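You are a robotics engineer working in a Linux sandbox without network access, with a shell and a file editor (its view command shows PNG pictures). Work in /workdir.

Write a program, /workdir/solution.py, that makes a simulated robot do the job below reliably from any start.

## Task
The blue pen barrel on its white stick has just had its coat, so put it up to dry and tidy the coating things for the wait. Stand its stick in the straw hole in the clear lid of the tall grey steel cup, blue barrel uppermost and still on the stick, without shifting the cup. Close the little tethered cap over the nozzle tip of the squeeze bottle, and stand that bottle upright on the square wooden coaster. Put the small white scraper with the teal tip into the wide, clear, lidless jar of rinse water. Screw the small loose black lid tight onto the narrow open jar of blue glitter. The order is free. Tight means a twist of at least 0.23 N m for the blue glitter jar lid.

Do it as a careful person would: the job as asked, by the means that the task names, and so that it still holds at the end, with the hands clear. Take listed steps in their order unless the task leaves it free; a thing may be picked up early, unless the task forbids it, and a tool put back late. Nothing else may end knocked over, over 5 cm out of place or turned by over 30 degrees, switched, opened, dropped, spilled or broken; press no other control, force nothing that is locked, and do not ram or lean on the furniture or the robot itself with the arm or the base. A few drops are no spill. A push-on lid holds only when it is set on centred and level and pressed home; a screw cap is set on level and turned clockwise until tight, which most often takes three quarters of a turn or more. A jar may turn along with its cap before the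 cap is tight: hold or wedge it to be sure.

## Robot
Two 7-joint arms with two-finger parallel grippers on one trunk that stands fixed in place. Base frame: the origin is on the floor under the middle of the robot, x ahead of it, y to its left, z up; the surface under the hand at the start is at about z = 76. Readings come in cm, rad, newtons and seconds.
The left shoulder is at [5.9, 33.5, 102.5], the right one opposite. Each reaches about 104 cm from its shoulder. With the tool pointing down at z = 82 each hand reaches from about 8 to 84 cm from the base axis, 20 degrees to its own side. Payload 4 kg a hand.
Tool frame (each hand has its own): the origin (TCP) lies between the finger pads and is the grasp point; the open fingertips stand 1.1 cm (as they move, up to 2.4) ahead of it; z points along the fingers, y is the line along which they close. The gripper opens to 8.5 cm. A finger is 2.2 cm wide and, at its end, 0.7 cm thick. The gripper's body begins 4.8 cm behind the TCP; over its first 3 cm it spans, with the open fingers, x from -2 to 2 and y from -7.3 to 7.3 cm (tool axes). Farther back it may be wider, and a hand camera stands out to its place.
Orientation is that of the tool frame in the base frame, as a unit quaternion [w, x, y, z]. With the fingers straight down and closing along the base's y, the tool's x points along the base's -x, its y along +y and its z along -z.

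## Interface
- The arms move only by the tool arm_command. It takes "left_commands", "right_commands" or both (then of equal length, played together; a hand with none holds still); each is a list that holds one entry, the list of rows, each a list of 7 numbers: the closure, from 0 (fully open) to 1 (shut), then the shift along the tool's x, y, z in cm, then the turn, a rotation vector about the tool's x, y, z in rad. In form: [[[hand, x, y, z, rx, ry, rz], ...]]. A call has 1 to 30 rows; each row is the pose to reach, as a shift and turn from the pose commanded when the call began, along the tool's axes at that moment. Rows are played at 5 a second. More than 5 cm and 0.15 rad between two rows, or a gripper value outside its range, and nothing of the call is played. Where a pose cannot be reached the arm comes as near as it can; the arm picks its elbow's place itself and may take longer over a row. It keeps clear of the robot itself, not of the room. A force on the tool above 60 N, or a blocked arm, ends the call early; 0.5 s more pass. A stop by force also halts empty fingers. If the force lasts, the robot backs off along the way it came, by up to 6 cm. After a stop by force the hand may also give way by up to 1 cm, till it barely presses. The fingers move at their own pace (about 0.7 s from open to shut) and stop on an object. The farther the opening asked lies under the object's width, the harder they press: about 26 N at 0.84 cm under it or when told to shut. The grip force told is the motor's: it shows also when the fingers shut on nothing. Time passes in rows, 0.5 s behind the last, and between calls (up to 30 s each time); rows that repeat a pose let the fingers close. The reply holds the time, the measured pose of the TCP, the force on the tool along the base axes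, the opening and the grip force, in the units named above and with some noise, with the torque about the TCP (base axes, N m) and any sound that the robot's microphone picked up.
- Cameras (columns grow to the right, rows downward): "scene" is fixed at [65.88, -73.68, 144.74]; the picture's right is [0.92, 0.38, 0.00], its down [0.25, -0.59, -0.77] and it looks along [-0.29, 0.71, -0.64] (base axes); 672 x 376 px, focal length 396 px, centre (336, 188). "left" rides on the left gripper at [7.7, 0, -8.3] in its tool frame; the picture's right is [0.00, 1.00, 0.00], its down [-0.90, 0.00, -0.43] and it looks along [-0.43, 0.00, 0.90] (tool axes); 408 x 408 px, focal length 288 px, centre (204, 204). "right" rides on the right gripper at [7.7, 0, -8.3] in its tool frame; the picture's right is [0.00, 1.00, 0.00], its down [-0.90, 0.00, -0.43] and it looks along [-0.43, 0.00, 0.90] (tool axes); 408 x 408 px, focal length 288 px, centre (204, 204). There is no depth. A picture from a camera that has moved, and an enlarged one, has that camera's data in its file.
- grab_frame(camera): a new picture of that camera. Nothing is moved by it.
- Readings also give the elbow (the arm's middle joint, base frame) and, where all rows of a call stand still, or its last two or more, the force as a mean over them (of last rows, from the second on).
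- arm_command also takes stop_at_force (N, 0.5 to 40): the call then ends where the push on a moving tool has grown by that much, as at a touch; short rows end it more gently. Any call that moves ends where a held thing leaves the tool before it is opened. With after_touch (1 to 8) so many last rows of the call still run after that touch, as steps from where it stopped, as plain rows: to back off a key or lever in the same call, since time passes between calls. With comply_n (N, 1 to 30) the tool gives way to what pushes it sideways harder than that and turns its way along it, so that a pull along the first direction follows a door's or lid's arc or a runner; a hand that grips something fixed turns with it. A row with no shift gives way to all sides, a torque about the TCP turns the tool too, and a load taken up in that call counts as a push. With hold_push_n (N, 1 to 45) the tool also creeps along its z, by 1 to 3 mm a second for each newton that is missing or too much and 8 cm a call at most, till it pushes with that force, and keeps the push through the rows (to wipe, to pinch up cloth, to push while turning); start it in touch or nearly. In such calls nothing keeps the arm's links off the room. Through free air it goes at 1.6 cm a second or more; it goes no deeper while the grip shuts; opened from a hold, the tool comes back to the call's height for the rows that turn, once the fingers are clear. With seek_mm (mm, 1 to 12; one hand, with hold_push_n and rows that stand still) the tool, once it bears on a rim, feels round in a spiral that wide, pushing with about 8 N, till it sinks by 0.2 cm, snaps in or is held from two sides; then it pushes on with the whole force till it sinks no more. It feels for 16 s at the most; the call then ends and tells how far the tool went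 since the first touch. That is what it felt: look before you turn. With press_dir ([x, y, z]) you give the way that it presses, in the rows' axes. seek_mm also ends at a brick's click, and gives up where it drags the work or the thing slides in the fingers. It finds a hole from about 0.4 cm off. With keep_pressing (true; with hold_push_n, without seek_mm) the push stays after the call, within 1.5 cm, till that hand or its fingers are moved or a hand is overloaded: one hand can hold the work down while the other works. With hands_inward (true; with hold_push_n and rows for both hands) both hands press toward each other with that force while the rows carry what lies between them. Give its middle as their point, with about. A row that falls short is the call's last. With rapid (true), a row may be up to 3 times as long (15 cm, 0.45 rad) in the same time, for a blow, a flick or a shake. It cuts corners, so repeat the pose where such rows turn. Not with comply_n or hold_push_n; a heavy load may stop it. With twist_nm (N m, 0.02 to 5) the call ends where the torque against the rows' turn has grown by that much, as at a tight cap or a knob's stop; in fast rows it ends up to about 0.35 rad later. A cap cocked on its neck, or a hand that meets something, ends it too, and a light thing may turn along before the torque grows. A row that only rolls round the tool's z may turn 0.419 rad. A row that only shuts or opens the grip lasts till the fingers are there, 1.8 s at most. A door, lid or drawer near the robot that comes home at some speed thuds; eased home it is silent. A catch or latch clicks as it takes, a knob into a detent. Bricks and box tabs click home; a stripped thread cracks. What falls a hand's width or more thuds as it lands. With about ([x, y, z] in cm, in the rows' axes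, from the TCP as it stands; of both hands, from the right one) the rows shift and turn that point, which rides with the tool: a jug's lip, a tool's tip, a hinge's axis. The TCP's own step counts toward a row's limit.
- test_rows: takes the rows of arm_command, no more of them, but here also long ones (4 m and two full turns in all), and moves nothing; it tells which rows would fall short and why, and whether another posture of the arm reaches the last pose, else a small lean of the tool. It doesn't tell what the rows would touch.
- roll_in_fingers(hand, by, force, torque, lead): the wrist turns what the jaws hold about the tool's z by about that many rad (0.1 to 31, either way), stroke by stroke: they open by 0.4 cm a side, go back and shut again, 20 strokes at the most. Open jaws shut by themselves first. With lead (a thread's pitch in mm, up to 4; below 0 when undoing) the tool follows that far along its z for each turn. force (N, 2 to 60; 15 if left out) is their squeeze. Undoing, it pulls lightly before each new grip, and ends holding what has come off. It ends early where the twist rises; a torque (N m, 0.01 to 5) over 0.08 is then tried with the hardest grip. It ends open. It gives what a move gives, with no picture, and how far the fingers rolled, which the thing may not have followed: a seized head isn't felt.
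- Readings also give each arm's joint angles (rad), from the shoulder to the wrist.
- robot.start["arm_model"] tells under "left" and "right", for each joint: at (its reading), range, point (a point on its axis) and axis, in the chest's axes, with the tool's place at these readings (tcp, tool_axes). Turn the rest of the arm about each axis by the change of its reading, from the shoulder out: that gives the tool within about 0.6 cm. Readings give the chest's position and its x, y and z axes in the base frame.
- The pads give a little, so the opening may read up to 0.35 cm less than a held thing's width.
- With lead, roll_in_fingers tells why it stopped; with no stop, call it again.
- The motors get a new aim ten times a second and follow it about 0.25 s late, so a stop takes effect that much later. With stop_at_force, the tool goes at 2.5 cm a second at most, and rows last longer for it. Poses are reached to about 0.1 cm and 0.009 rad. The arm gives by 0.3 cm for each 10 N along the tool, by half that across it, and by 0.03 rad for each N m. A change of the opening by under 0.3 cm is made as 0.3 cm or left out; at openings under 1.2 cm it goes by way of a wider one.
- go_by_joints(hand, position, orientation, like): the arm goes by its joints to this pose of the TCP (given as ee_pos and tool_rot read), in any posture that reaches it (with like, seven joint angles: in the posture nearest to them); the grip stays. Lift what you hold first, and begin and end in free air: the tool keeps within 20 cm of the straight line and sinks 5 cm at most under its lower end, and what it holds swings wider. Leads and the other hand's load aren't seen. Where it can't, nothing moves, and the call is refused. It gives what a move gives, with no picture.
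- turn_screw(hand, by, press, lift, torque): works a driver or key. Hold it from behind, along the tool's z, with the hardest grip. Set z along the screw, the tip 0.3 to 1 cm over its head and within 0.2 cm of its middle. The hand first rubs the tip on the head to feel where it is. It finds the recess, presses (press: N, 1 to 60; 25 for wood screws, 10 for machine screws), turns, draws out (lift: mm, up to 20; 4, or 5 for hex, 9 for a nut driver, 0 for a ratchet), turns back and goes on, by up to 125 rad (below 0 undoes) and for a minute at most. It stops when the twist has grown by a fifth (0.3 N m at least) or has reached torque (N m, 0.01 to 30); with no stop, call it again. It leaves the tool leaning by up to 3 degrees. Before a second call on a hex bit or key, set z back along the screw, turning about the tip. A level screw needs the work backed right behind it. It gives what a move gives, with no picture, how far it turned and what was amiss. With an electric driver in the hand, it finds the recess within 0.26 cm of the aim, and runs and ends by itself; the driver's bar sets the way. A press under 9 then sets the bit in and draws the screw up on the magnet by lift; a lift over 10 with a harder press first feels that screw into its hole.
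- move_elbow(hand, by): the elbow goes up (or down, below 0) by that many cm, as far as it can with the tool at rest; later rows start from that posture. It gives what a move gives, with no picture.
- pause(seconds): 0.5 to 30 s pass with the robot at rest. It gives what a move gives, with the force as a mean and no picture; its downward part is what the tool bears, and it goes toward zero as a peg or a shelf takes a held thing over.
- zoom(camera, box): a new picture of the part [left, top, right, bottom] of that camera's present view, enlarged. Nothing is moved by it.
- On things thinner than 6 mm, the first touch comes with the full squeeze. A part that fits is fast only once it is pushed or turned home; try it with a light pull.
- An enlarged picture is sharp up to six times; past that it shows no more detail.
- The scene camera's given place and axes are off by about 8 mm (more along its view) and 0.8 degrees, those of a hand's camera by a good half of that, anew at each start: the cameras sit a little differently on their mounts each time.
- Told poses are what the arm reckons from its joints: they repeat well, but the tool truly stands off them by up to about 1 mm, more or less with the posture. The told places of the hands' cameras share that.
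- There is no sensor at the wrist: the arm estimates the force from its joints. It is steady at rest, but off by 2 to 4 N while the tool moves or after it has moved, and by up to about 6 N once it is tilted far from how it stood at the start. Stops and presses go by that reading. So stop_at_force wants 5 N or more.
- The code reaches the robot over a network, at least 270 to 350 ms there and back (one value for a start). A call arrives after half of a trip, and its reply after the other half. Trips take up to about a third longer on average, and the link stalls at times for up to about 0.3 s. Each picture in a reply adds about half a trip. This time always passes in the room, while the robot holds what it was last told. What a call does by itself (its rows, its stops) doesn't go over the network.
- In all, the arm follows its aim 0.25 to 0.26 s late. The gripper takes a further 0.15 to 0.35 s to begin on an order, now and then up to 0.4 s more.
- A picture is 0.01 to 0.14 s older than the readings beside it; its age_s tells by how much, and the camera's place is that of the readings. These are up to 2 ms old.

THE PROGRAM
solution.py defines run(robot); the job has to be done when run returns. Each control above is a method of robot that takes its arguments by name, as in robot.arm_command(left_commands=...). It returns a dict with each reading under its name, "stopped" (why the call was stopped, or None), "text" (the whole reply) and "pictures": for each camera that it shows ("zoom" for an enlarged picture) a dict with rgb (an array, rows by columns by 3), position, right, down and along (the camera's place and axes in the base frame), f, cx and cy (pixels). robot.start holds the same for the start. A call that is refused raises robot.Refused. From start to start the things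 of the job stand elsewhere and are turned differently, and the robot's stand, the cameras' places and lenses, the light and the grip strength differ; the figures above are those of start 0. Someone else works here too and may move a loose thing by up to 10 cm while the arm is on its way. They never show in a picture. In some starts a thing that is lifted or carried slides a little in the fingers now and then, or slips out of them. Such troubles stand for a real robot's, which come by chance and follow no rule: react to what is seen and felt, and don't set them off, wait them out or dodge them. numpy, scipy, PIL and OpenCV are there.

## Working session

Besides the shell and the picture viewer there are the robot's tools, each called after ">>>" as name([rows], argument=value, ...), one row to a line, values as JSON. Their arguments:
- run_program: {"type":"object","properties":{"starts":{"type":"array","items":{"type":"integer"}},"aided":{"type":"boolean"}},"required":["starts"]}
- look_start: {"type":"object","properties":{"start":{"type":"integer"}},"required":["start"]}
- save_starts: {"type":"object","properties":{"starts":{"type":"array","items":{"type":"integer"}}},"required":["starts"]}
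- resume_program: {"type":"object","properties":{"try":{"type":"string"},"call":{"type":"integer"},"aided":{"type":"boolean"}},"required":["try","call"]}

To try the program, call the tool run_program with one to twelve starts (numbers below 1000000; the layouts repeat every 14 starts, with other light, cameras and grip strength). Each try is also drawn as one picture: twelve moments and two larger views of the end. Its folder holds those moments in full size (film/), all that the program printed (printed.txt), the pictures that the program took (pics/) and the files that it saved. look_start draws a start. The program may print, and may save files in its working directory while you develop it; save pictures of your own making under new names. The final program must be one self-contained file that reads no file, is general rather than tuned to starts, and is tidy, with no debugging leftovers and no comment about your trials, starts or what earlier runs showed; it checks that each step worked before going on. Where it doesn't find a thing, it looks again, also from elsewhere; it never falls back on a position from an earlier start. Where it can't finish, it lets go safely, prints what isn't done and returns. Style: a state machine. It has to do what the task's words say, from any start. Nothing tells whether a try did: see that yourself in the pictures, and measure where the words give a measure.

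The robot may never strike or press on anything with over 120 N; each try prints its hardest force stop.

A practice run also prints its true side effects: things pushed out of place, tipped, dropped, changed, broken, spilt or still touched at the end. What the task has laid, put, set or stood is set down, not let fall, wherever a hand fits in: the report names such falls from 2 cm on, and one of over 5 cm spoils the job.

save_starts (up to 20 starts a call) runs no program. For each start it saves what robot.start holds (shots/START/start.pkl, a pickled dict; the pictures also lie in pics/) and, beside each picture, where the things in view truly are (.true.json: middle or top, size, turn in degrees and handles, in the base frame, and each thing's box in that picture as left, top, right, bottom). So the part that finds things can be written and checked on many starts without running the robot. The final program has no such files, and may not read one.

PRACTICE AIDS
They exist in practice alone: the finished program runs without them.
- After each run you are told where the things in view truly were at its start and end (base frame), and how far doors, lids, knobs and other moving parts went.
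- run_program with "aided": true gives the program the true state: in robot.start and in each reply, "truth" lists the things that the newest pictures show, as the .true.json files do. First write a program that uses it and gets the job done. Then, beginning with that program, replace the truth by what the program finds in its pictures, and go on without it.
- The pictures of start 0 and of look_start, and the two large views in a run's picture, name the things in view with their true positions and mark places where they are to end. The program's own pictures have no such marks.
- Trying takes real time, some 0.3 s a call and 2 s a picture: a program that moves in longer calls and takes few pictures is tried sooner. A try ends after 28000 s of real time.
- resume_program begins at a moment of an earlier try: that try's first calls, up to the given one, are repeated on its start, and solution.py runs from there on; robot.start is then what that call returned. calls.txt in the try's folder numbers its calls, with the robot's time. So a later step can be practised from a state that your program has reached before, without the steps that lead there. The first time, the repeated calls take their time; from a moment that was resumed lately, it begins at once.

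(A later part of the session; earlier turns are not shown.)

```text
truly, at the end (base frame, cm): bottle tip cap middle [73.3, -2.9, 94.4], turned to 72.0 degrees (shut 0.0, open 100.0); squeeze bottle middle [71.8, -5.2, 84.2], turned -109.0 degrees; wooden coaster middle [65.2, 5.3, 76.5], turned 88.0 degrees; silicone scraper middle [37.6, 6.9, 76.5], turned -91.0 degrees; rinse water jar middle [29.4, 29.1, 80.5], turned -179.0 degrees; blue glitter jar middle [24.9, -5.7, 79.7], turned 41.0 degrees; pen stick middle [55.0, -33.2, 76.7], turned 127.0 degrees; nozzle cap middle [71.8, -5.2, 93.5], turned -109.0 degrees; steel drying cup middle [43.0, -15.0, 84.6], turned -90.0 degrees; heat gun button middle [83.2, -1.2, 81.4], slid to -0.0 (shut 0.0, open 0.2); stand pole middle [86.1, -19.7, 101.3], slid to 0.01 (shut 0.0, open 13.0); top-coated pen barrel middle [65.4, -25.5, 76.7], turned 127.0 degrees; stand twist clutch middle [86.1, -19.7, 97.1], turned to 0.0 degrees (shut 0.0, open 90.0); medicine cup middle [65.5, 19.0, 78.0], turned -60.0 degrees; blue glitter jar lid middle [44.0, 15.0, 76.6], turned -90.0 degrees; medicine cup middle [72.0, 18.5, 78.0], turned -110.0 degrees
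truly, parts that move: bottle tip cap turns from 0 (shut) to 100 (open) degrees: 72 at the start, 72 to 72 on the way, 72 at the end; left turner arm turns from 0 (shut) to 360 (open) degrees: 0 at the start, 0 to 0 on the way, 0 at the end; right turner arm turns from 0 (shut) to 360 (open) degrees: -0 at the start, -0 to -0 on the way, -0 at the end; stand pole slides from 0 (shut) to 130 (open) mm: 0.1 at the start, 0.1 to 0.1 on the way, 0.1 at the end; phone holder turns from 0 (shut) to 80 (open) degrees: 0 at the start, 0 to 0 on the way, 0 at the end; heat gun button slides from 0 (shut) to 2 (open) mm: -0 at the start, -0 to -0 on the way, -0 at the end; stand twist clutch turns from 0 (shut) to 90 (open) degrees: 0 at the start, 0 to 0 on the way, 0 at the end
    0.3   0.57  2.14 -0.94  1.48  2.55] dq=0.06  
[4 t=12.0] go_ l p=[ 39.35  20.16 105.49] F=[-1.1 -2.1  0. ] T=[ 0.49 -0.31  0.06] w=8.51 gf=0.0 q=[ 0.17  0.02  0.46  2.1  -0.84  1.17  2.01] dq=0.04  
[5 t=16.4] go_ l p=[ 47.43  15.99 107.06] F=[ 0.7 -1.1 -0.1] T=[ 0.21 -0.11  0.22] w=8.51 gf=0.0 q=[ 0.24 -0.07  0.04  2.12 -0.62  0.48  0.88] dq=0.02  
[7 t=20.2] go_ l p=[ 29.82  16.21 113.44] F=[-0.2 -0.5  0.3] T=[ 0.15 -0.01  0.  ] w=8.51 gf=0.1 q=[ 0.53 -0.3   0.02  1.87 -0.09  1.24  0.28] dq=0.02  
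[9 t=23.1] go_ l p=[ 27.38  40.54 113.42] F=[ 0.9  0.3 -0.5] T=[-0.17  0.11  0.06] w=8.51 gf=0.1 q=[ 0.09 -0.49  0.24  1.96  0.12  1.33 -0.04] dq=0.01  
MOUNT left [-0.1   0.04 -0.03  0.25  0.56  0.07  0.04] 326
[11 t=25.4] go_ l p=[ 29.98  50.04 112.  ] F=[-0.6  1.7  1.5] T=[-0.26 -0.22  0.02] w=8.51 gf=0.1 q=[ 0.04 -0.37  0.44  1.94  0.21  1.2  -0.17] dq=0.02  
[12 t=29.1] go_ r p=[ 37.5  -22.53 101.63] F=[ 0.5 -2.4 -2.9] T=[ 0.7  -0.05  0.2 ] w=8.51 gf=0.1 q=[ 0.    0.3   0.57  2.14 -0.94  1.48  2.55] dq=0.05  
[14 t=32.4] go_ r p=[ 39.34 -20.1  105.46] F=[-0.3 -3.5 -2.9] T=[ 0.69 -0.07  0.15] w=8.51 gf=0.1 q=[ 0.18  0.02  0.46  2.1  -0.84  1.17  2.  ] dq=0.04  
[15 t=36.6] go_ r p=[ 47.45 -15.96 107.04] F=[ 0.1 -4.  -3.2] T=[ 0.65 -0.2   0.38] w=8.51 gf=0.0 q=[ 0.21 -0.07  0.    2.12 -0.59  0.48  0.85] dq=0.02  
[17 t=40.5] go_ r p=[ 29.85 -16.16 113.42] F=[ 0.6 -1.5 -2.1] T=[ 0.26 -0.03  0.08] w=8.51 gf=0.0 q=[ 0.54 -0.29  0.01  1.87 -0.08  1.25  0.28] dq=0.02  
[19 t=43.3] go_ r p=[ 27.32 -40.47 113.4 ] F=[ 1.6 -1.7 -0.2] T=[0.26 0.32 0.07] w=8.51 gf=0.1 q=[ 0.09 -0.49  0.24  1.96  0.12  1.33 -0.04] dq=0.01  
MOUNT right [ 0.13 -0.16 -0.55 -0.53  0.2   0.27  0.08] 217
[21 t=45.5] go_ r p=[ 29.99 -49.97 111.94] F=[ 0.5 -0.4 -0.2] T=[0.04 0.16 0.07] w=8.51 gf=0.1 q=[ 0.04 -0.37  0.43  1.94  0.21  1.2  -0.18] dq=0.03  
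[23 t=49.5] go_ r p=[ 63.89  -8.57 105.16] F=[ 0.3 -3.  -1.9] T=[ 0.45 -0.06  0.23] w=8.51 gf=0.1 q=[ 0.28  0.44 -0.18  1.41  0.11  0.79 -0.07] dq=0.01  
[25 t=54.6] go_ r p=[ 62.36 -14.86  98.24] F=[ 2.6 -3.9 -5.1] T=[ 0.87 -0.34  0.78] w=8.51 gf=0.1 q=[-0.64  0.71 -0.85  2.06  0.97 -0.38 -0.11] dq=0.01  
[27 t=59.6] go_ r p=[65.54 -6.87 94.63] F=[ 1.  -4.6 -4.3] T=[ 0.72 -0.38  0.62] w=8.51 gf=0.1 q=[ 0.2   0.59 -0.29  2.03 -0.2  -0.5   0.3 ] dq=0.03  
[28 t=64.1] go_ r p=[58.7  -4.85 99.38] F=[ 1.7 -4.  -1.7] T=[0.5  0.01 0.59] w=8.51 gf=0.1 q=[ 0.99  0.48  0.21  2.   -1.39 -0.63  0.76] dq=0.02  
real 104.75412845611572 cpu 2.454233009

start 11: the program ran to its end; ended at 66 s after 29 calls; force stops 0; side effects: none; picture: runs/006_start11/film.png
truly, at the start (base frame, cm): bottle tip cap middle [69.2, 1.7, 94.4], turned to 72.0 degrees (shut 0.0, open 100.0); squeeze bottle middle [71.9, 2.0, 84.2], turned 20.0 degrees; wooden coaster middle [60.0, 7.8, 76.5], turned -100.0 degrees; silicone scraper middle [28.0, 12.5, 76.5], turned -75.0 degrees; rinse water jar middle [35.8, 54.0, 80.5], turned -178.0 degrees; blue glitter jar middle [32.6, -0.1, 79.7], turned 4.0 degrees; pen stick middle [55.0, -23.2, 76.7], turned 127.0 degrees; clear cup lid middle [43.0, -4.6, 93.2], turned -90.0 degrees; crumpled paper scrap middle [40.2, -3.9, 89.0], turned -51.0 degrees; crumpled paper scrap middle [44.3, -7.9, 88.7], turned -26.0 degrees; crumpled paper scrap middle [41.8, -2.4, 89.1], turned 116.0 degrees; crumpled paper scrap middle [44.3, -2.1, 88.7], turned -142.0 degrees; crumpled paper scrap middle [45.2, -7.2, 87.2], turned 175.0 degrees; crumpled paper scrap middle [42.8, -1.8, 87.6], turned 100.0 degrees; crumpled paper scrap middle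 [45.3, -2.7, 87.3], turned 159.0 degrees; crumpled paper scrap middle [46.0, -5.9, 86.2], turned 179.0 degrees
truly, at the end (base frame, cm): bottle tip cap middle [69.2, 1.7, 94.4], turned to 72.0 degrees (shut 0.0, open 100.0); squeeze bottle middle [71.9, 2.0, 84.2], turned 20.0 degrees; wooden coaster middle [60.0, 7.8, 76.5], turned -100.0 degrees; silicone scraper middle [28.0, 12.5, 76.5], turned -75.0 degrees; rinse water jar middle [35.8, 54.0, 80.5], turned -178.0 degrees; blue glitter jar middle [32.6, -0.1, 79.7], turned 4.0 degrees; pen stick middle [55.0, -23.2, 76.7], turned 127.0 degrees; nozzle cap middle [71.9, 2.0, 93.5], turned 20.0 degrees; clear cup lid middle [43.0, -4.6, 93.2], turned -90.0 degrees; crumpled paper scrap middle [44.3, -2.1, 88.7], turned -142.0 degrees; crumpled paper scrap middle [41.8, -2.4, 89.1], turned 116.0 degrees; crumpled paper scrap middle [40.2, -3.9, 89.0], turned -51.0 degrees; steel drying cup middle [43.0, -5.0, 84.6], turned -90.0 degrees; top-coated pen barrel middle [65.4, -15.4, 76.7], turned 127.0 degrees; stand pole middle [86.1, -9.7, 101.3], slid to 0.01 (shut 0.0, open 13.0); stand twist clutch middle [86.2, -9.7, 97.1], turned to 0.0 degrees (shut 0.0, open 90.0)
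truly, parts that move: bottle tip cap turns from 0 (shut) to 100 (open) degrees: 72 at the start, 72 to 72 on the way, 72 at the end; left turner arm turns from 0 (shut) to 360 (open) degrees: 0 at the start, 0 to 0 on the way, 0 at the end; right turner arm turns from 0 (shut) to 360 (open) degrees: -0 at the start, -0 to -0 on the way, -0 at the end; stand pole slides from 0 (shut) to 130 (open) mm: 0.1 at the start, 0.1 to 0.1 on the way, 0.1 at the end; stand twist clutch turns from 0 (shut) to 90 (open) degrees: 0 at the start, 0 to 0 on the way, 0 at the end; phone holder turns from 0 (shut) to 80 (open) degrees: 0 at the start, 0 to 0 on the way, 0 at the end
[-0.02  0.29  0.55  2.14 -0.94  1.47  2.54] dq=0.07  
[4 t=12.1] go_ l p=[ 39.43  20.11 105.54] F=[ 0.   3.6 -1.5] T=[-0.46  0.02 -0.25] w=8.52 gf=0.0 q=[ 0.21  0.02  0.49  2.1  -0.84  1.16  2.  ] dq=0.09  
[5 t=16.4] go_ l p=[ 47.44  15.95 107.07] F=[-2.1  3.3 -1.1] T=[-0.45 -0.17 -0.28] w=8.52 gf=0.0 q=[ 0.23 -0.07  0.03  2.12 -0.6   0.48  0.86] dq=0.01  
[7 t=20.3] go_ l p=[ 29.81  16.18 113.42] F=[-0.2  1.2 -1.7] T=[-0.23 -0.03 -0.13] w=8.52 gf=0.1 q=[ 0.54 -0.3   0.01  1.87 -0.09  1.24  0.28] dq=0.02  
[9 t=23.3] go_ l p=[ 27.36  40.5  113.41] F=[1.8 2.8 1.5] T=[-0.51  0.32 -0.1 ] w=8.52 gf=0.1 q=[ 0.08 -0.49  0.23  1.96  0.13  1.33 -0.04] dq=0.01  
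MOUNT left [-0.33  0.38  0.8   0.36 -0.17 -0.08  0.16] 209
[11 t=26.0] go_ l p=[ 30.05  50.1  111.95] F=[-0.4  0.8 -1. ] T=[-0.14 -0.06 -0.17] w=8.52 gf=0.0 q=[ 0.05 -0.37  0.44  1.94  0.21  1.2  -0.18] dq=0.02  
[12 t=29.9] go_ r p=[ 37.49 -22.48 101.66] F=[ 2.8  0.2 -2.8] T=[0.28 0.27 0.3 ] w=8.52 gf=0.0 q=[ 0.    0.3   0.58  2.14 -0.95  1.48  2.55] dq=0.05  
[14 t=33.2] go_ r p=[ 39.34 -20.11 105.5 ] F=[ 1.3  0.7 -2.3] T=[0.15 0.05 0.07] w=8.52 gf=0.1 q=[ 0.16  0.02  0.43  2.1  -0.84  1.16  2.  ] dq=0.02  
[15 t=37.5] go_ r p=[ 47.45 -15.99 107.07] F=[ 0.6  0.5 -4. ] T=[ 0.15 -0.28 -0.1 ] w=8.52 gf=0.0 q=[ 0.34 -0.07  0.13  2.12 -0.59  0.48  0.85] dq=0.12  
[17 t=41.4] go_ r p=[ 29.79 -16.23 113.43] F=[ 1.1  1.1 -2.5] T=[-0.03  0.07  0.04] w=8.52 gf=0.2 q=[ 0.53 -0.29  0.01  1.87 -0.09  1.25  0.28] dq=0.02  
[19 t=44.4] go_ r p=[ 27.36 -40.5  113.4 ] F=[ 0.7  0.9 -0.8] T=[-0.02 -0.06 -0.01] w=8.52 gf=0.1 q=[ 0.08 -0.49  0.24  1.96  0.12  1.33 -0.04] dq=0.01  
MOUNT right [-0.21  0.31 -0.48 -0.04 -0.1   0.04  0.05] 318
[21 t=46.6] go_ r p=[ 30.   -50.04 112.02] F=[-0.5  1.  -2.3] T=[-0.15 -0.1   0.09] w=8.52 gf=0.0 q=[ 0.04 -0.37  0.43  1.93  0.21  1.2  -0.18] dq=0.03  
[23 t=50.8] go_ l p=[ 64.1    5.67 105.17] F=[-0.1  3.6 -0.7] T=[-0.54  0.09 -0.35] w=8.52 gf=0.1 q=[ 0.33  0.47 -0.17  1.36  0.12  0.81 -0.07] dq=0.01  
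[25 t=55.9] go_ l p=[62.84 12.03 98.21] F=[-0.5  2.8 -2.1] T=[-0.27 -0.03 -0.3 ] w=8.52 gf=0.0 q=[-0.59  0.74 -0.88  2.02  0.95 -0.34 -0.1 ] dq=0.02  
[27 t=60.4] go_ l p=[64.14  5.22 90.67] F=[-0.5  3.2 -0.6] T=[-0.22 -0.01 -0.37] w=8.52 gf=0.1 q=[ 0.1   0.68 -0.37  2.01  0.03 -0.45  0.32] dq=0.03  
[28 t=65.5] go_ l p=[58.84  2.15 99.41] F=[-1.   0.7 -2.4] T=[-0.08 -0.3  -0.2 ] w=8.52 gf=0.0 q=[ 0.99  0.5   0.19  1.96 -1.42 -0.62  0.8 ] dq=0.03  
real 96.57539558410645 cpu 2.537621008
```

```bash
cd /workdir; grep -h -E "MOUNT|real|REFUS" runs/006*/printed.txt
```

```text
MOUNT left [ 0.28 -0.34  0.62 -0.15  0.35 -0.06 -0.11] 264
MOUNT right [-0.27  0.37 -0.87 -0.36 -0.25 -0.1   0.05] 180
real 130.34313821792603 cpu 2.433505041
MOUNT left [ 0.21  0.55  0.18 -0.35  0.26  0.   -0.02] 162
MOUNT right [ 0.33 -0.37  0.15  0.41  0.03  0.37  0.09] 168
real 127.58651852607727 cpu 2.807133808
MOUNT left [-0.1   0.04 -0.03  0.25  0.56  0.07  0.04] 326
MOUNT right [ 0.13 -0.16 -0.55 -0.53  0.2   0.27  0.08] 217
real 104.75412845611572 cpu 2.454233009
MOUNT left [-0.33  0.38  0.8   0.36 -0.17 -0.08  0.16] 209
MOUNT right [-0.21  0.31 -0.48 -0.04 -0.1   0.04  0.05] 318
real 96.57539558410645 cpu 2.537621008
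MOUNT left [-0.21  0.53  0.97  0.2   0.18  0.26 -0.02] 306
MOUNT right [ 0.24 -0.05 -0.53 -0.09 -0.16  0.03  0.3 ] 305
real 128.13711810112 cpu 2.606761514
MOUNT left [ 0.44  0.12  0.62  0.35 -0.2  -0.43 -0.05] 260
MOUNT right [ 0.13  0.21 -0.3  -0.01 -0.2  -0.43  0.06] 138
real 126.6171875 cpu 2.69702969
MOUNT left [ 0.36 -0.13  0.1  -0.43 -0.02  0.32 -0.15] 358
MOUNT right [ 0.53 -0.35 -0.22 -0.11  0.51 -0.38  0.07] 260
real 115.33778047561646 cpu 2.76566133
MOUNT left [-0.11  0.4  -2.09 -0.57  0.35  0.47  0.05] 267
MOUNT right [-0.08 -0.38  0.13  0.19  0.06 -0.26  0.3 ] 260
real 117.51027727127075 cpu 3.092859279
MOUNT left [-0.14 -0.35 -0.69 -0.05 -0.82 -0.13 -0.13] 289
MOUNT right [ 0.2   0.26 -0.01 -0.08  0.49 -0.05  0.08] 232
real 105.8862099647522 cpu 2.507405459
MOUNT left [-0.1  -0.08  0.29 -0.06 -0.98 -0.09  0.02] 244
MOUNT right [-0.13 -0.15 -0.3  -0.58 -0.26  0.09  0.07] 265
real 133.59561395645142 cpu 2.391048704
MOUNT left [-0.3   0.04  0.09 -0.4   0.05 -0.09  0.03] 356
MOUNT right [ 0.47  0.08 -0.35 -0.36 -0.06 -0.25  0.14] 311
real 104.98289203643799 cpu 2.483261961
MOUNT left [-0.02  0.82 -0.89  0.14  0.33 -0.57  0.14] 202
MOUNT right [ 0.18 -0.26 -0.66 -0.47  0.28  0.09  0.07] 179
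real 102.97073578834534 cpu 2.688058606
```

```bash
cd /workdir && ls && ls src dev tools runs && cat src/a_base.py && cat src/b_arm.py
```

```text
dev
pics
runs
shots
solution.py
src
start0
tools
view
dev:
e1.py
e2.py
e3.py
lib0.py
mock.py
t_cal.py
trace.py
util.py

runs:
002_start0
003_start0
004_start0
005_start0
005_start1
005_start2
006_start0
006_start1
006_start10
006_start11
006_start2
006_start3
006_start4
006_start5
006_start6
006_start7
006_start8
006_start9

src:
a_base.py
b_arm.py
c_cam.py

tools:
mont.py
"""Put a coated pen barrel up to dry and tidy the coating things.

Lengths are in cm, angles in rad, places in the base frame. The job is the state machine `Job` at the end.
"""
from dataclasses import dataclass

import cv2
import numpy as np
from scipy import ndimage
from scipy.optimize import least_squares, minimize
from scipy.spatial import cKDTree
from scipy.spatial.transform import Rotation

DEG = np.pi / 180
UP = np.array([0.0, 0.0, 1.0])

# The bench. Beyond its front strip stand things that are none of the job's; the arms pass over them.
TABLE = 76.0
BENCH = (16.0, 88.0, -48.0, 66.0)
CLUTTER_FROM_X = 48.0
CLUTTER_TOP = TABLE + 14.5
BACK_LIMIT_X = 83.5

# The hand.
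FULL_OPEN = 8.5
PAD_HALF_WIDTH = 1.1
WRIST_BACK = 31.0
CAMERA_PLACE = np.array([7.7, 0.0, -8.33])
CAMERA_TILT = 0.4458
CAMERA_F = 287.8
CAMERA_SIZE = 408


class Trouble(Exception):
    """A step did not work out."""


# ---------------------------------------------------------------- geometry

def unit(v):
    v = np.asarray(v, float)
    return v / (np.linalg.norm(v, axis=-1, keepdims=True) + 1e-12)


def heading(angle):
    angle = np.asarray(angle, float)
    return np.stack([np.cos(angle), np.sin(angle), np.zeros_like(angle)], -1)


def bearing(v):
    return float(np.arctan2(v[1], v[0]))


def wrap(angle):
    return (angle + np.pi) % (2 * np.pi) - np.pi


def at_height(place, z):
    return np.array([place[0], place[1], z], float)


def apart(a, b):
    """Level distance between two places."""
    return float(np.hypot(a[0] - b[0], a[1] - b[1]))


def turn(axis, angle):
    return Rotation.from_rotvec(unit(axis) * angle).as_matrix()


def turn_between(a, b):
    """The shortest turn that takes direction a to direction b."""
    return turn(np.cross(a, b), np.arccos(np.clip(unit(a) @ unit(b), -1, 1)))


def tool_frame(azimuth, pitch, flipped=False):
    """Fingers toward `azimuth` and `pitch` below level, jaws level, camera above (below if flipped)."""
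    ahead = heading(azimuth)
    z = ahead * np.cos(pitch) - UP * np.sin(pitch)
    x = (ahead * np.sin(pitch) + UP * np.cos(pitch)) * (-1 if flipped else 1)
    return np.column_stack([x, np.cross(z, x), z])


def fingertip_reach(width):
    """How far the fingertips stand ahead of the TCP at this opening."""
    return np.sqrt(5.7 ** 2 - (width / 2 - 0.55) ** 2) - 3.28


def hand_balls(width):
    """The hand as balls (x, y, z, radius) in the tool frame; the first four are the fingers."""
    tip, half = fingertip_reach(width), width / 2
    knuckle, crank = np.array([0, half + 2.1, tip - 5.2, 1.4]), np.array([0, 5.0 + 0.1 * width, -6.3 - 0.27 * width, 1.3])
    paired = [(0, half + 0.6, tip - 1.0, 1.0), (0, half + 0.6, tip - 2.9, 1.1), knuckle, crank, (knuckle + crank) / 2,
              (0, half / 2 + 1.0, -6.0, 1.9), (0, 1.9, -8.0, 2.4), (5.8, 3.0, -15.2, 2.0)]
    single = [(0, 0, -12.5, 4.2), (0, 0, -16.5, 3.9), (0, 0, -21, 3.9), (0, 0, -26, 4.6), (0, 0, -WRIST_BACK, 5.4),
              (-3.8, 0, -10.2, 2.6), (8.0, 0, -10.0, 2.1), (5.8, 0, -15.2, 2.0)]
    return np.array([np.multiply(ball, (1, side, 1, 1)) for ball in paired for side in (1, -1)] + single)


def rod_balls(a, b, radius):
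    count = int(np.linalg.norm(b - a) / 2.5) + 2
    return np.column_stack([np.linspace(a, b, count), np.full(count, radius)])


# ---------------------------------------------------------------- arms

class Chain:
    """Kinematics of one arm, for many postures at a time."""

    def __init__(self, model, chest):
        self.zero = np.array(model["at"])
        self.low, self.high = np.array(model["range"]).T
        self.points = np.vstack([model["point"], model["tcp"]]) + chest
        self.axes = unit(model["axis"])
        self.tool = Rotation.from_matrix(np.array(model["tool_axes"]).T).as_matrix()
        self.skew = np.array([np.cross(np.eye(3), axis) for axis in self.axes])
        span = np.array([1.9, 1.5, 1.5, np.pi, 2.6, np.pi, 0.0])
        seeds = np.random.default_rng(0).uniform(np.maximum(self.low, -span), np.minimum(self.high, span), (60000, 7))
        _, frames, joints, _ = self.forward(seeds)
        useful = (joints[:, 5, 0] > 0) & (joints[:, 5, 2] > TABLE) & (joints[:, 3, 2] > joints[:, 5, 2] - 10)
        self.seeds, self.seed_frames = seeds[useful], frames[useful]
        self.seed_index = cKDTree(np.hstack([joints[useful, 5], 20 * frames[useful, :, 2]]))

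    def forward(self, postures):
        """TCP places, tool frames, joint places and joint axes."""
        change = np.atleast_2d(postures) - self.zero
        count = len(change)
        sin, cos = np.sin(change)[..., None, None], np.cos(change)[..., None, None]
        joints, axes = np.empty((count, 7, 3)), np.empty((count, 7, 3))
        frame, place = np.broadcast_to(np.eye(3), (count, 3, 3)), self.points[0]
        for j, skew in enumerate(self.skew):
            joints[:, j], axes[:, j] = place, frame @ self.axes[j]
            frame = frame @ (np.eye(3) + sin[:, j] * skew + (1 - cos[:, j]) * (skew @ skew))
            place = place + frame @ (self.points[j + 1] - self.points[j])
        return place, frame @ self.tool, joints, axes

    def solve(self, places, frames, postures, rounds=25):
        """Postures near the given ones that reach the poses, and which of them do."""
        postures = np.array(np.atleast_2d(postures), float)
        for left in range(rounds, -1, -1):
            place, frame, joints, axes = self.forward(postures)
            twist = Rotation.from_matrix(frames @ frame.transpose(0, 2, 1)).as_rotvec()
            error = np.hstack([(places - place) / 30, twist])
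            if not left or np.abs(error).max() < 2e-4:
                return postures, np.linalg.norm(error, axis=1) < 2e-3
            effect = np.concatenate([np.cross(axes, place[:, None] - joints) / 30, axes], 2)
            normal = effect.transpose(0, 2, 1) @ effect + 2e-3 * np.eye(6)
            step = (effect @ np.linalg.solve(normal, error[..., None]))[..., 0]
            step *= np.minimum(1, 0.4 / (np.abs(step).max(1, keepdims=True) + 1e-9))
            postures = np.clip(postures + step, self.low + 0.04, self.high - 0.04)

    def guesses(self, places, frames, count):
        """`count` rough elbow-up postures for each pose."""
        keys = np.hstack([places - WRIST_BACK * frames[:, :, 2], 20 * frames[:, :, 2]])
        nearest = self.seed_index.query(keys, count)[1].ravel()
        postures, have = self.seeds[nearest], self.seed_frames[nearest]
        wanted = np.repeat(frames[:, :, 0], count, 0)
        roll = np.arctan2((wanted * have[:, :, 1]).sum(1), (wanted * have[:, :, 0]).sum(1))
        postures[:, 6] = roll * np.sign(self.axes[6] @ self.tool[:, 2])
        return postures

    def slack(self, postures):
        """How far the tightest joint is from its end; a stretched elbow counts as an end."""
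        room = np.minimum(postures - self.low, self.high - postures)
        return np.minimum(room.min(-1), (postures[..., 3] - 0.2) / 2)


@dataclass
class Plan:
    """The chosen one of several options: its poses, a posture for each, and its cost."""
    arm: "Arm"
    index: int
    poses: list
    postures: np.ndarray
    cost: float


class Arm:
    """One arm with its hand: readings, collision-checked planning and moves."""

    def __init__(self, rig, side):
        self.rig, self.side = rig, side
        self.sign = 1 if side == "left" else -1
        self.chain = Chain(rig.robot.start["arm_model"][side], np.array(rig.readings["chest position"]))
        self.closure = 0.0
        self.load = np.zeros((0, 4))
        self.other = None

    def reading(self, name):
        return np.array(self.rig.readings[f"{self.side}_{name}"], float)

    @property
    def place(self):
        return self.reading("ee_pos")

    @property
    def frame(self):
        return Rotation.from_quat(np.roll(self.reading("tool_rot"), -1)).as_matrix()

    @property
    def posture(self):
        return self.reading("joint angles")

    @property
    def width(self):
        return float(self.reading("gripper_width"))

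    @property
    def shoulder(self):
        return self.chain.points[1]

    def to_tool(self, places):
        return (np.asarray(places) - self.place) @ self.frame

    def to_base(self, places):
        return np.asarray(places) @ self.frame.T + self.place

    # Planning

    def balls(self, postures, width=None, load=None):
        """Middles and radii of the balls of hand, load and links, and how far behind the TCP each is."""
        place, frame, joints, _ = self.chain.forward(postures)
        load = self.load if load is None else load
        hand = hand_balls(np.clip(self.width if width is None else width, 0, FULL_OPEN))
        carried = np.vstack([hand, load])
        upper = np.linspace(joints[:, 1], joints[:, 3], 7, axis=1)
        fore = np.linspace(joints[:, 3], joints[:, 5], 6, axis=1)[:, 1:-1]
        middles = np.concatenate([place[:, None] + carried[:, :3] @ frame.transpose(0, 2, 1), upper, fore], 1)
        radii = np.concatenate([carried[:, 3], np.full(7, 6.5), np.full(4, 5.2)])
        behind = np.concatenate([-hand[:, 2], np.zeros(len(load)), np.full(11, np.inf)])
        behind[:4] = 0
        return middles, radii, behind

    def clearance(self, postures, width=None, load=None, touching=(), other=None):
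        """Least free distance in each posture. Fingers and load may meet the bench and the things in `touching`."""
        middles, radii, behind = self.balls(postures, width, load)
        x, y, z = np.moveaxis(middles, -1, 0)
        gap = np.where(behind > 0, np.minimum(z - TABLE + 0.5, BACK_LIMIT_X - x), np.inf)
        gap = np.minimum(gap, np.where(behind > 19, np.maximum(z - CLUTTER_TOP, CLUTTER_FROM_X - x), np.inf))
        for name, (cx, cy, radius, top) in self.rig.obstacles(self).items():
            out, over = np.hypot(x - cx, y - cy) - radius, z - top
            distance = np.where((out > 0) & (over > 0), np.hypot(out, over), np.maximum(out, over))
            if name in touching:
                distance = np.where(behind > 0, distance + 1.0, np.inf)
            gap = np.minimum(gap, distance)
        others, their_radii, _ = self.other.balls(self.other.posture) if other is None else other
        for middle, radius in zip(others.reshape(-1, 3), np.tile(their_radii, len(others))):
            gap = np.minimum(gap, np.sqrt((x - middle[0]) ** 2 + (y - middle[1]) ** 2 + (z - middle[2]) ** 2) - radius)
        return (gap - radii).min(1)

    def rate(self, options, costs=0.0, margin=1.0, start=None, tries=5, **scene):
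        """Cost and postures of each option, a list of poses to be passed in straight lines; inf where it can't be."""
        places = np.array([[pose[0] for pose in option] for option in options])
        frames = np.array([[pose[1] for pose in option] for option in options])
        owner = np.repeat(np.arange(len(options)), tries)
        track = self.chain.guesses(places[:, 0], frames[:, 0], tries)[:, None]
        room = np.full(len(owner), np.inf)
        best_cost, best_track = np.full(len(options), np.inf), np.zeros((*places.shape[:2], 7))
        for k in range(places.shape[1]):
            postures, good = self.chain.solve(places[owner, k], frames[owner, k], track[:, -1])
            good &= self.chain.slack(postures) > 0.08
            if k:
                good &= np.abs(postures - track[:, -1]).max(1) < 1.7
            if good.any():
                room[good] = np.minimum(room[good], self.clearance(postures[good], **scene))
            good &= room > margin
            if not good.any():
                return best_cost, best_track
            owner, room, track = owner[good], room[good], np.concatenate([track, postures[:, None]], 1)[good]
        track = track[:, 1:]
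        start = self.posture if start is None else start
        cost = (np.broadcast_to(costs, len(options))[owner] + 0.5 * np.maximum(0, 3.5 - room)
                + 8 * np.maximum(0, 0.35 - self.chain.slack(track).min(1))
                + 3 * np.maximum(0, 0.35 - np.abs(track[..., 5]).min(1))
                + 0.3 * np.abs(track[:, 0, 2]) + 0.25 * np.abs(track[:, 0] - start).max(1))
        for i in np.argsort(-cost):
            best_cost[owner[i]], best_track[owner[i]] = cost[i], track[i]
        return best_cost, best_track

    def choose(self, options, costs=0.0, **rules):
        """The plan for the cheapest option, or None."""
        cost, tracks = self.rate(options, costs, **rules)
        best = int(np.argmin(cost))
        return Plan(self, best, options[best], tracks[best], cost[best]) if np.isfinite(cost[best]) else None

    def leg_is_clear(self, a, b, need_a, need_b):
        """Whether the joint-wise straight way is free; near its ends it need be no freer than they are."""
        postures = np.linspace(a, b, int(np.abs(b - a).max() / 0.04) + 3)
        place = self.chain.forward(postures)[0]
        from_a, from_b = (np.linalg.norm(place - end, axis=1) for end in (place[0], place[-1]))
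        need = np.minimum(3.0, np.minimum(need_a + 0.15 * from_a, need_b + 0.15 * from_b))
        return bool((self.flying_room(postures) > need).all())

    def flying_room(self, postures):
        middles, radii, _ = self.balls(postures)
        return np.minimum(self.clearance(postures), (middles[..., 2] - radii).min(1) - TABLE - 1.5)

    def route(self, goal):
        """Postures that lead clear of everything to the goal."""
        start = self.posture
        need_start, need_goal = np.minimum(3.0, self.flying_room(np.array([start, goal])) - 0.4)
        if self.leg_is_clear(start, goal, need_start, need_goal):
            return [goal]
        rng = np.random.default_rng(1)
        share = rng.uniform(0, 1, (600, 1))
        vias = start + share * (goal - start) + rng.normal(size=(600, 7)) * rng.uniform(0.05, 0.6, (600, 1))
        vias = np.clip(vias, self.chain.low + 0.15, self.chain.high - 0.15)
        vias = vias[self.flying_room(vias) > 4]
        vias = vias[np.argsort(np.linalg.norm(vias - start, axis=1) + np.linalg.norm(vias - goal, axis=1))][:150]
        outward, inward = [], []
        for via in vias:
            leaves, arrives = self.leg_is_clear(start, via, need_start, 3), self.leg_is_clear(via, goal, 3, need_goal)
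            if leaves and arrives:
                return [via, goal]
            outward += [via] * leaves
            inward += [via] * arrives
        for first in outward[:12]:
            for second in inward[:12]:
                if self.leg_is_clear(first, second, 3, 3):
                    return [first, second, goal]
        raise Trouble(f"no clear way for the {self.side} arm")

    # Moving

    def fly(self, goal):
        """Go through free air to a posture."""
        for posture in self.route(goal):
            self.fly_leg(posture)

    def fly_leg(self, goal, splits=3):
        start = self.posture
        if np.abs(goal - start).max() < 0.004:
            return
        places, frames, _, _ = self.chain.forward(np.linspace(start, goal, 15))
        bulge = np.linalg.norm(places - np.linspace(places[0], places[-1], 15), axis=1).max()
        sag = min(places[0, 2], places[-1, 2]) - places[:, 2].min()
        if not splits or (bulge < 15 and sag < 3.5):
            try:
                reply = self.rig.call("go_by_joints", hand=self.side, position=places[-1].tolist(), like=goal.tolist(),
                                      orientation=np.roll(Rotation.from_matrix(frames[-1]).as_quat(), 1).tolist())
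                if reply["stopped"]:
                    raise Trouble(f"the {self.side} arm was stopped: {reply['stopped']}")
                return
            except self.rig.robot.Refused as refusal:
                if not splits:
                    raise Trouble(f"the {self.side} arm would not go: {refusal}") from refusal
        self.fly_leg((start + goal) / 2, splits - 1)
        self.fly_leg(goal, splits - 1)

    def play(self, rows, **options):
        rows = [[float(value) for value in row] for row in rows]
        return self.rig.call("arm_command", **{f"{self.side}_commands": [rows]}, **options)

    def follow(self, poses, step=3.0, swing=0.12, rest=0, **options):
        """Pass through the poses in straight lines; returns the last reply."""
        path, (place, frame) = [], (self.place, self.frame)
        for next_place, next_frame in poses:
            twist = Rotation.from_matrix(next_frame @ frame.T).as_rotvec()
            count = int(max(1, np.ceil(np.linalg.norm(next_place - place) / step), np.ceil(np.linalg.norm(twist) / swing)))
            path += [(place + (next_place - place) * share, Rotation.from_rotvec(twist * share).as_matrix() @ frame)
                     for share in np.arange(1, count + 1) / count]
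            place, frame = path[-1]
        path += path[-1:] * rest
        origin, axes = self.place, self.frame
        for first in range(0, len(path), 30):
            part = path[first:first + 30]
            reply = self.play([[self.closure, *((p - origin) @ axes), *Rotation.from_matrix(axes.T @ f).as_rotvec()]
                               for p, f in part], **options)
            if reply["stopped"]:
                break
            origin, axes = part[-1]
        return reply

    def move(self, place, frame=None, **options):
        """A straight move through free air."""
        reply = self.follow([(place, self.frame if frame is None else frame)], **options)
        if reply["stopped"] or np.linalg.norm(self.place - place) > 1.0:
            raise Trouble(f"the {self.side} hand fell short: {reply['stopped'] or 'out of reach'}")

    def shift(self, by, **options):
        self.move(self.place + by, **options)

    def feel(self, by, force, step=0.25):
        """Move slowly until a touch; returns why it stopped, if it did."""
        return self.follow([(self.place + by, self.frame)], step=step, stop_at_force=force)["stopped"]

    def jaws(self, width, rows=1):
        """Set the opening, by degrees if there are several rows."""
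        closures = np.linspace(1 - self.width / FULL_OPEN, 1 - width / FULL_OPEN, rows + 1)[1:].clip(0, 1)
        self.closure = closures[-1]
        self.play([[closure, 0, 0, 0, 0, 0, 0] for closure in closures])

    def drop_load(self):
        self.load = np.zeros((0, 4))

    def park(self):
        """Wait high up at the arm's own side."""
        spot = np.array([30.0, 50.0 * self.sign, TABLE + 36])
        if np.linalg.norm(self.place - spot) > 3:
            plan = self.choose([[(spot, tool_frame(azimuth, pitch * DEG))]
                                for azimuth in np.arange(0, 360, 30) * DEG for pitch in (90, 70)])
            if plan is None:
                raise Trouble(f"the {self.side} arm cannot park")
            self.fly(plan.postures[0])
```

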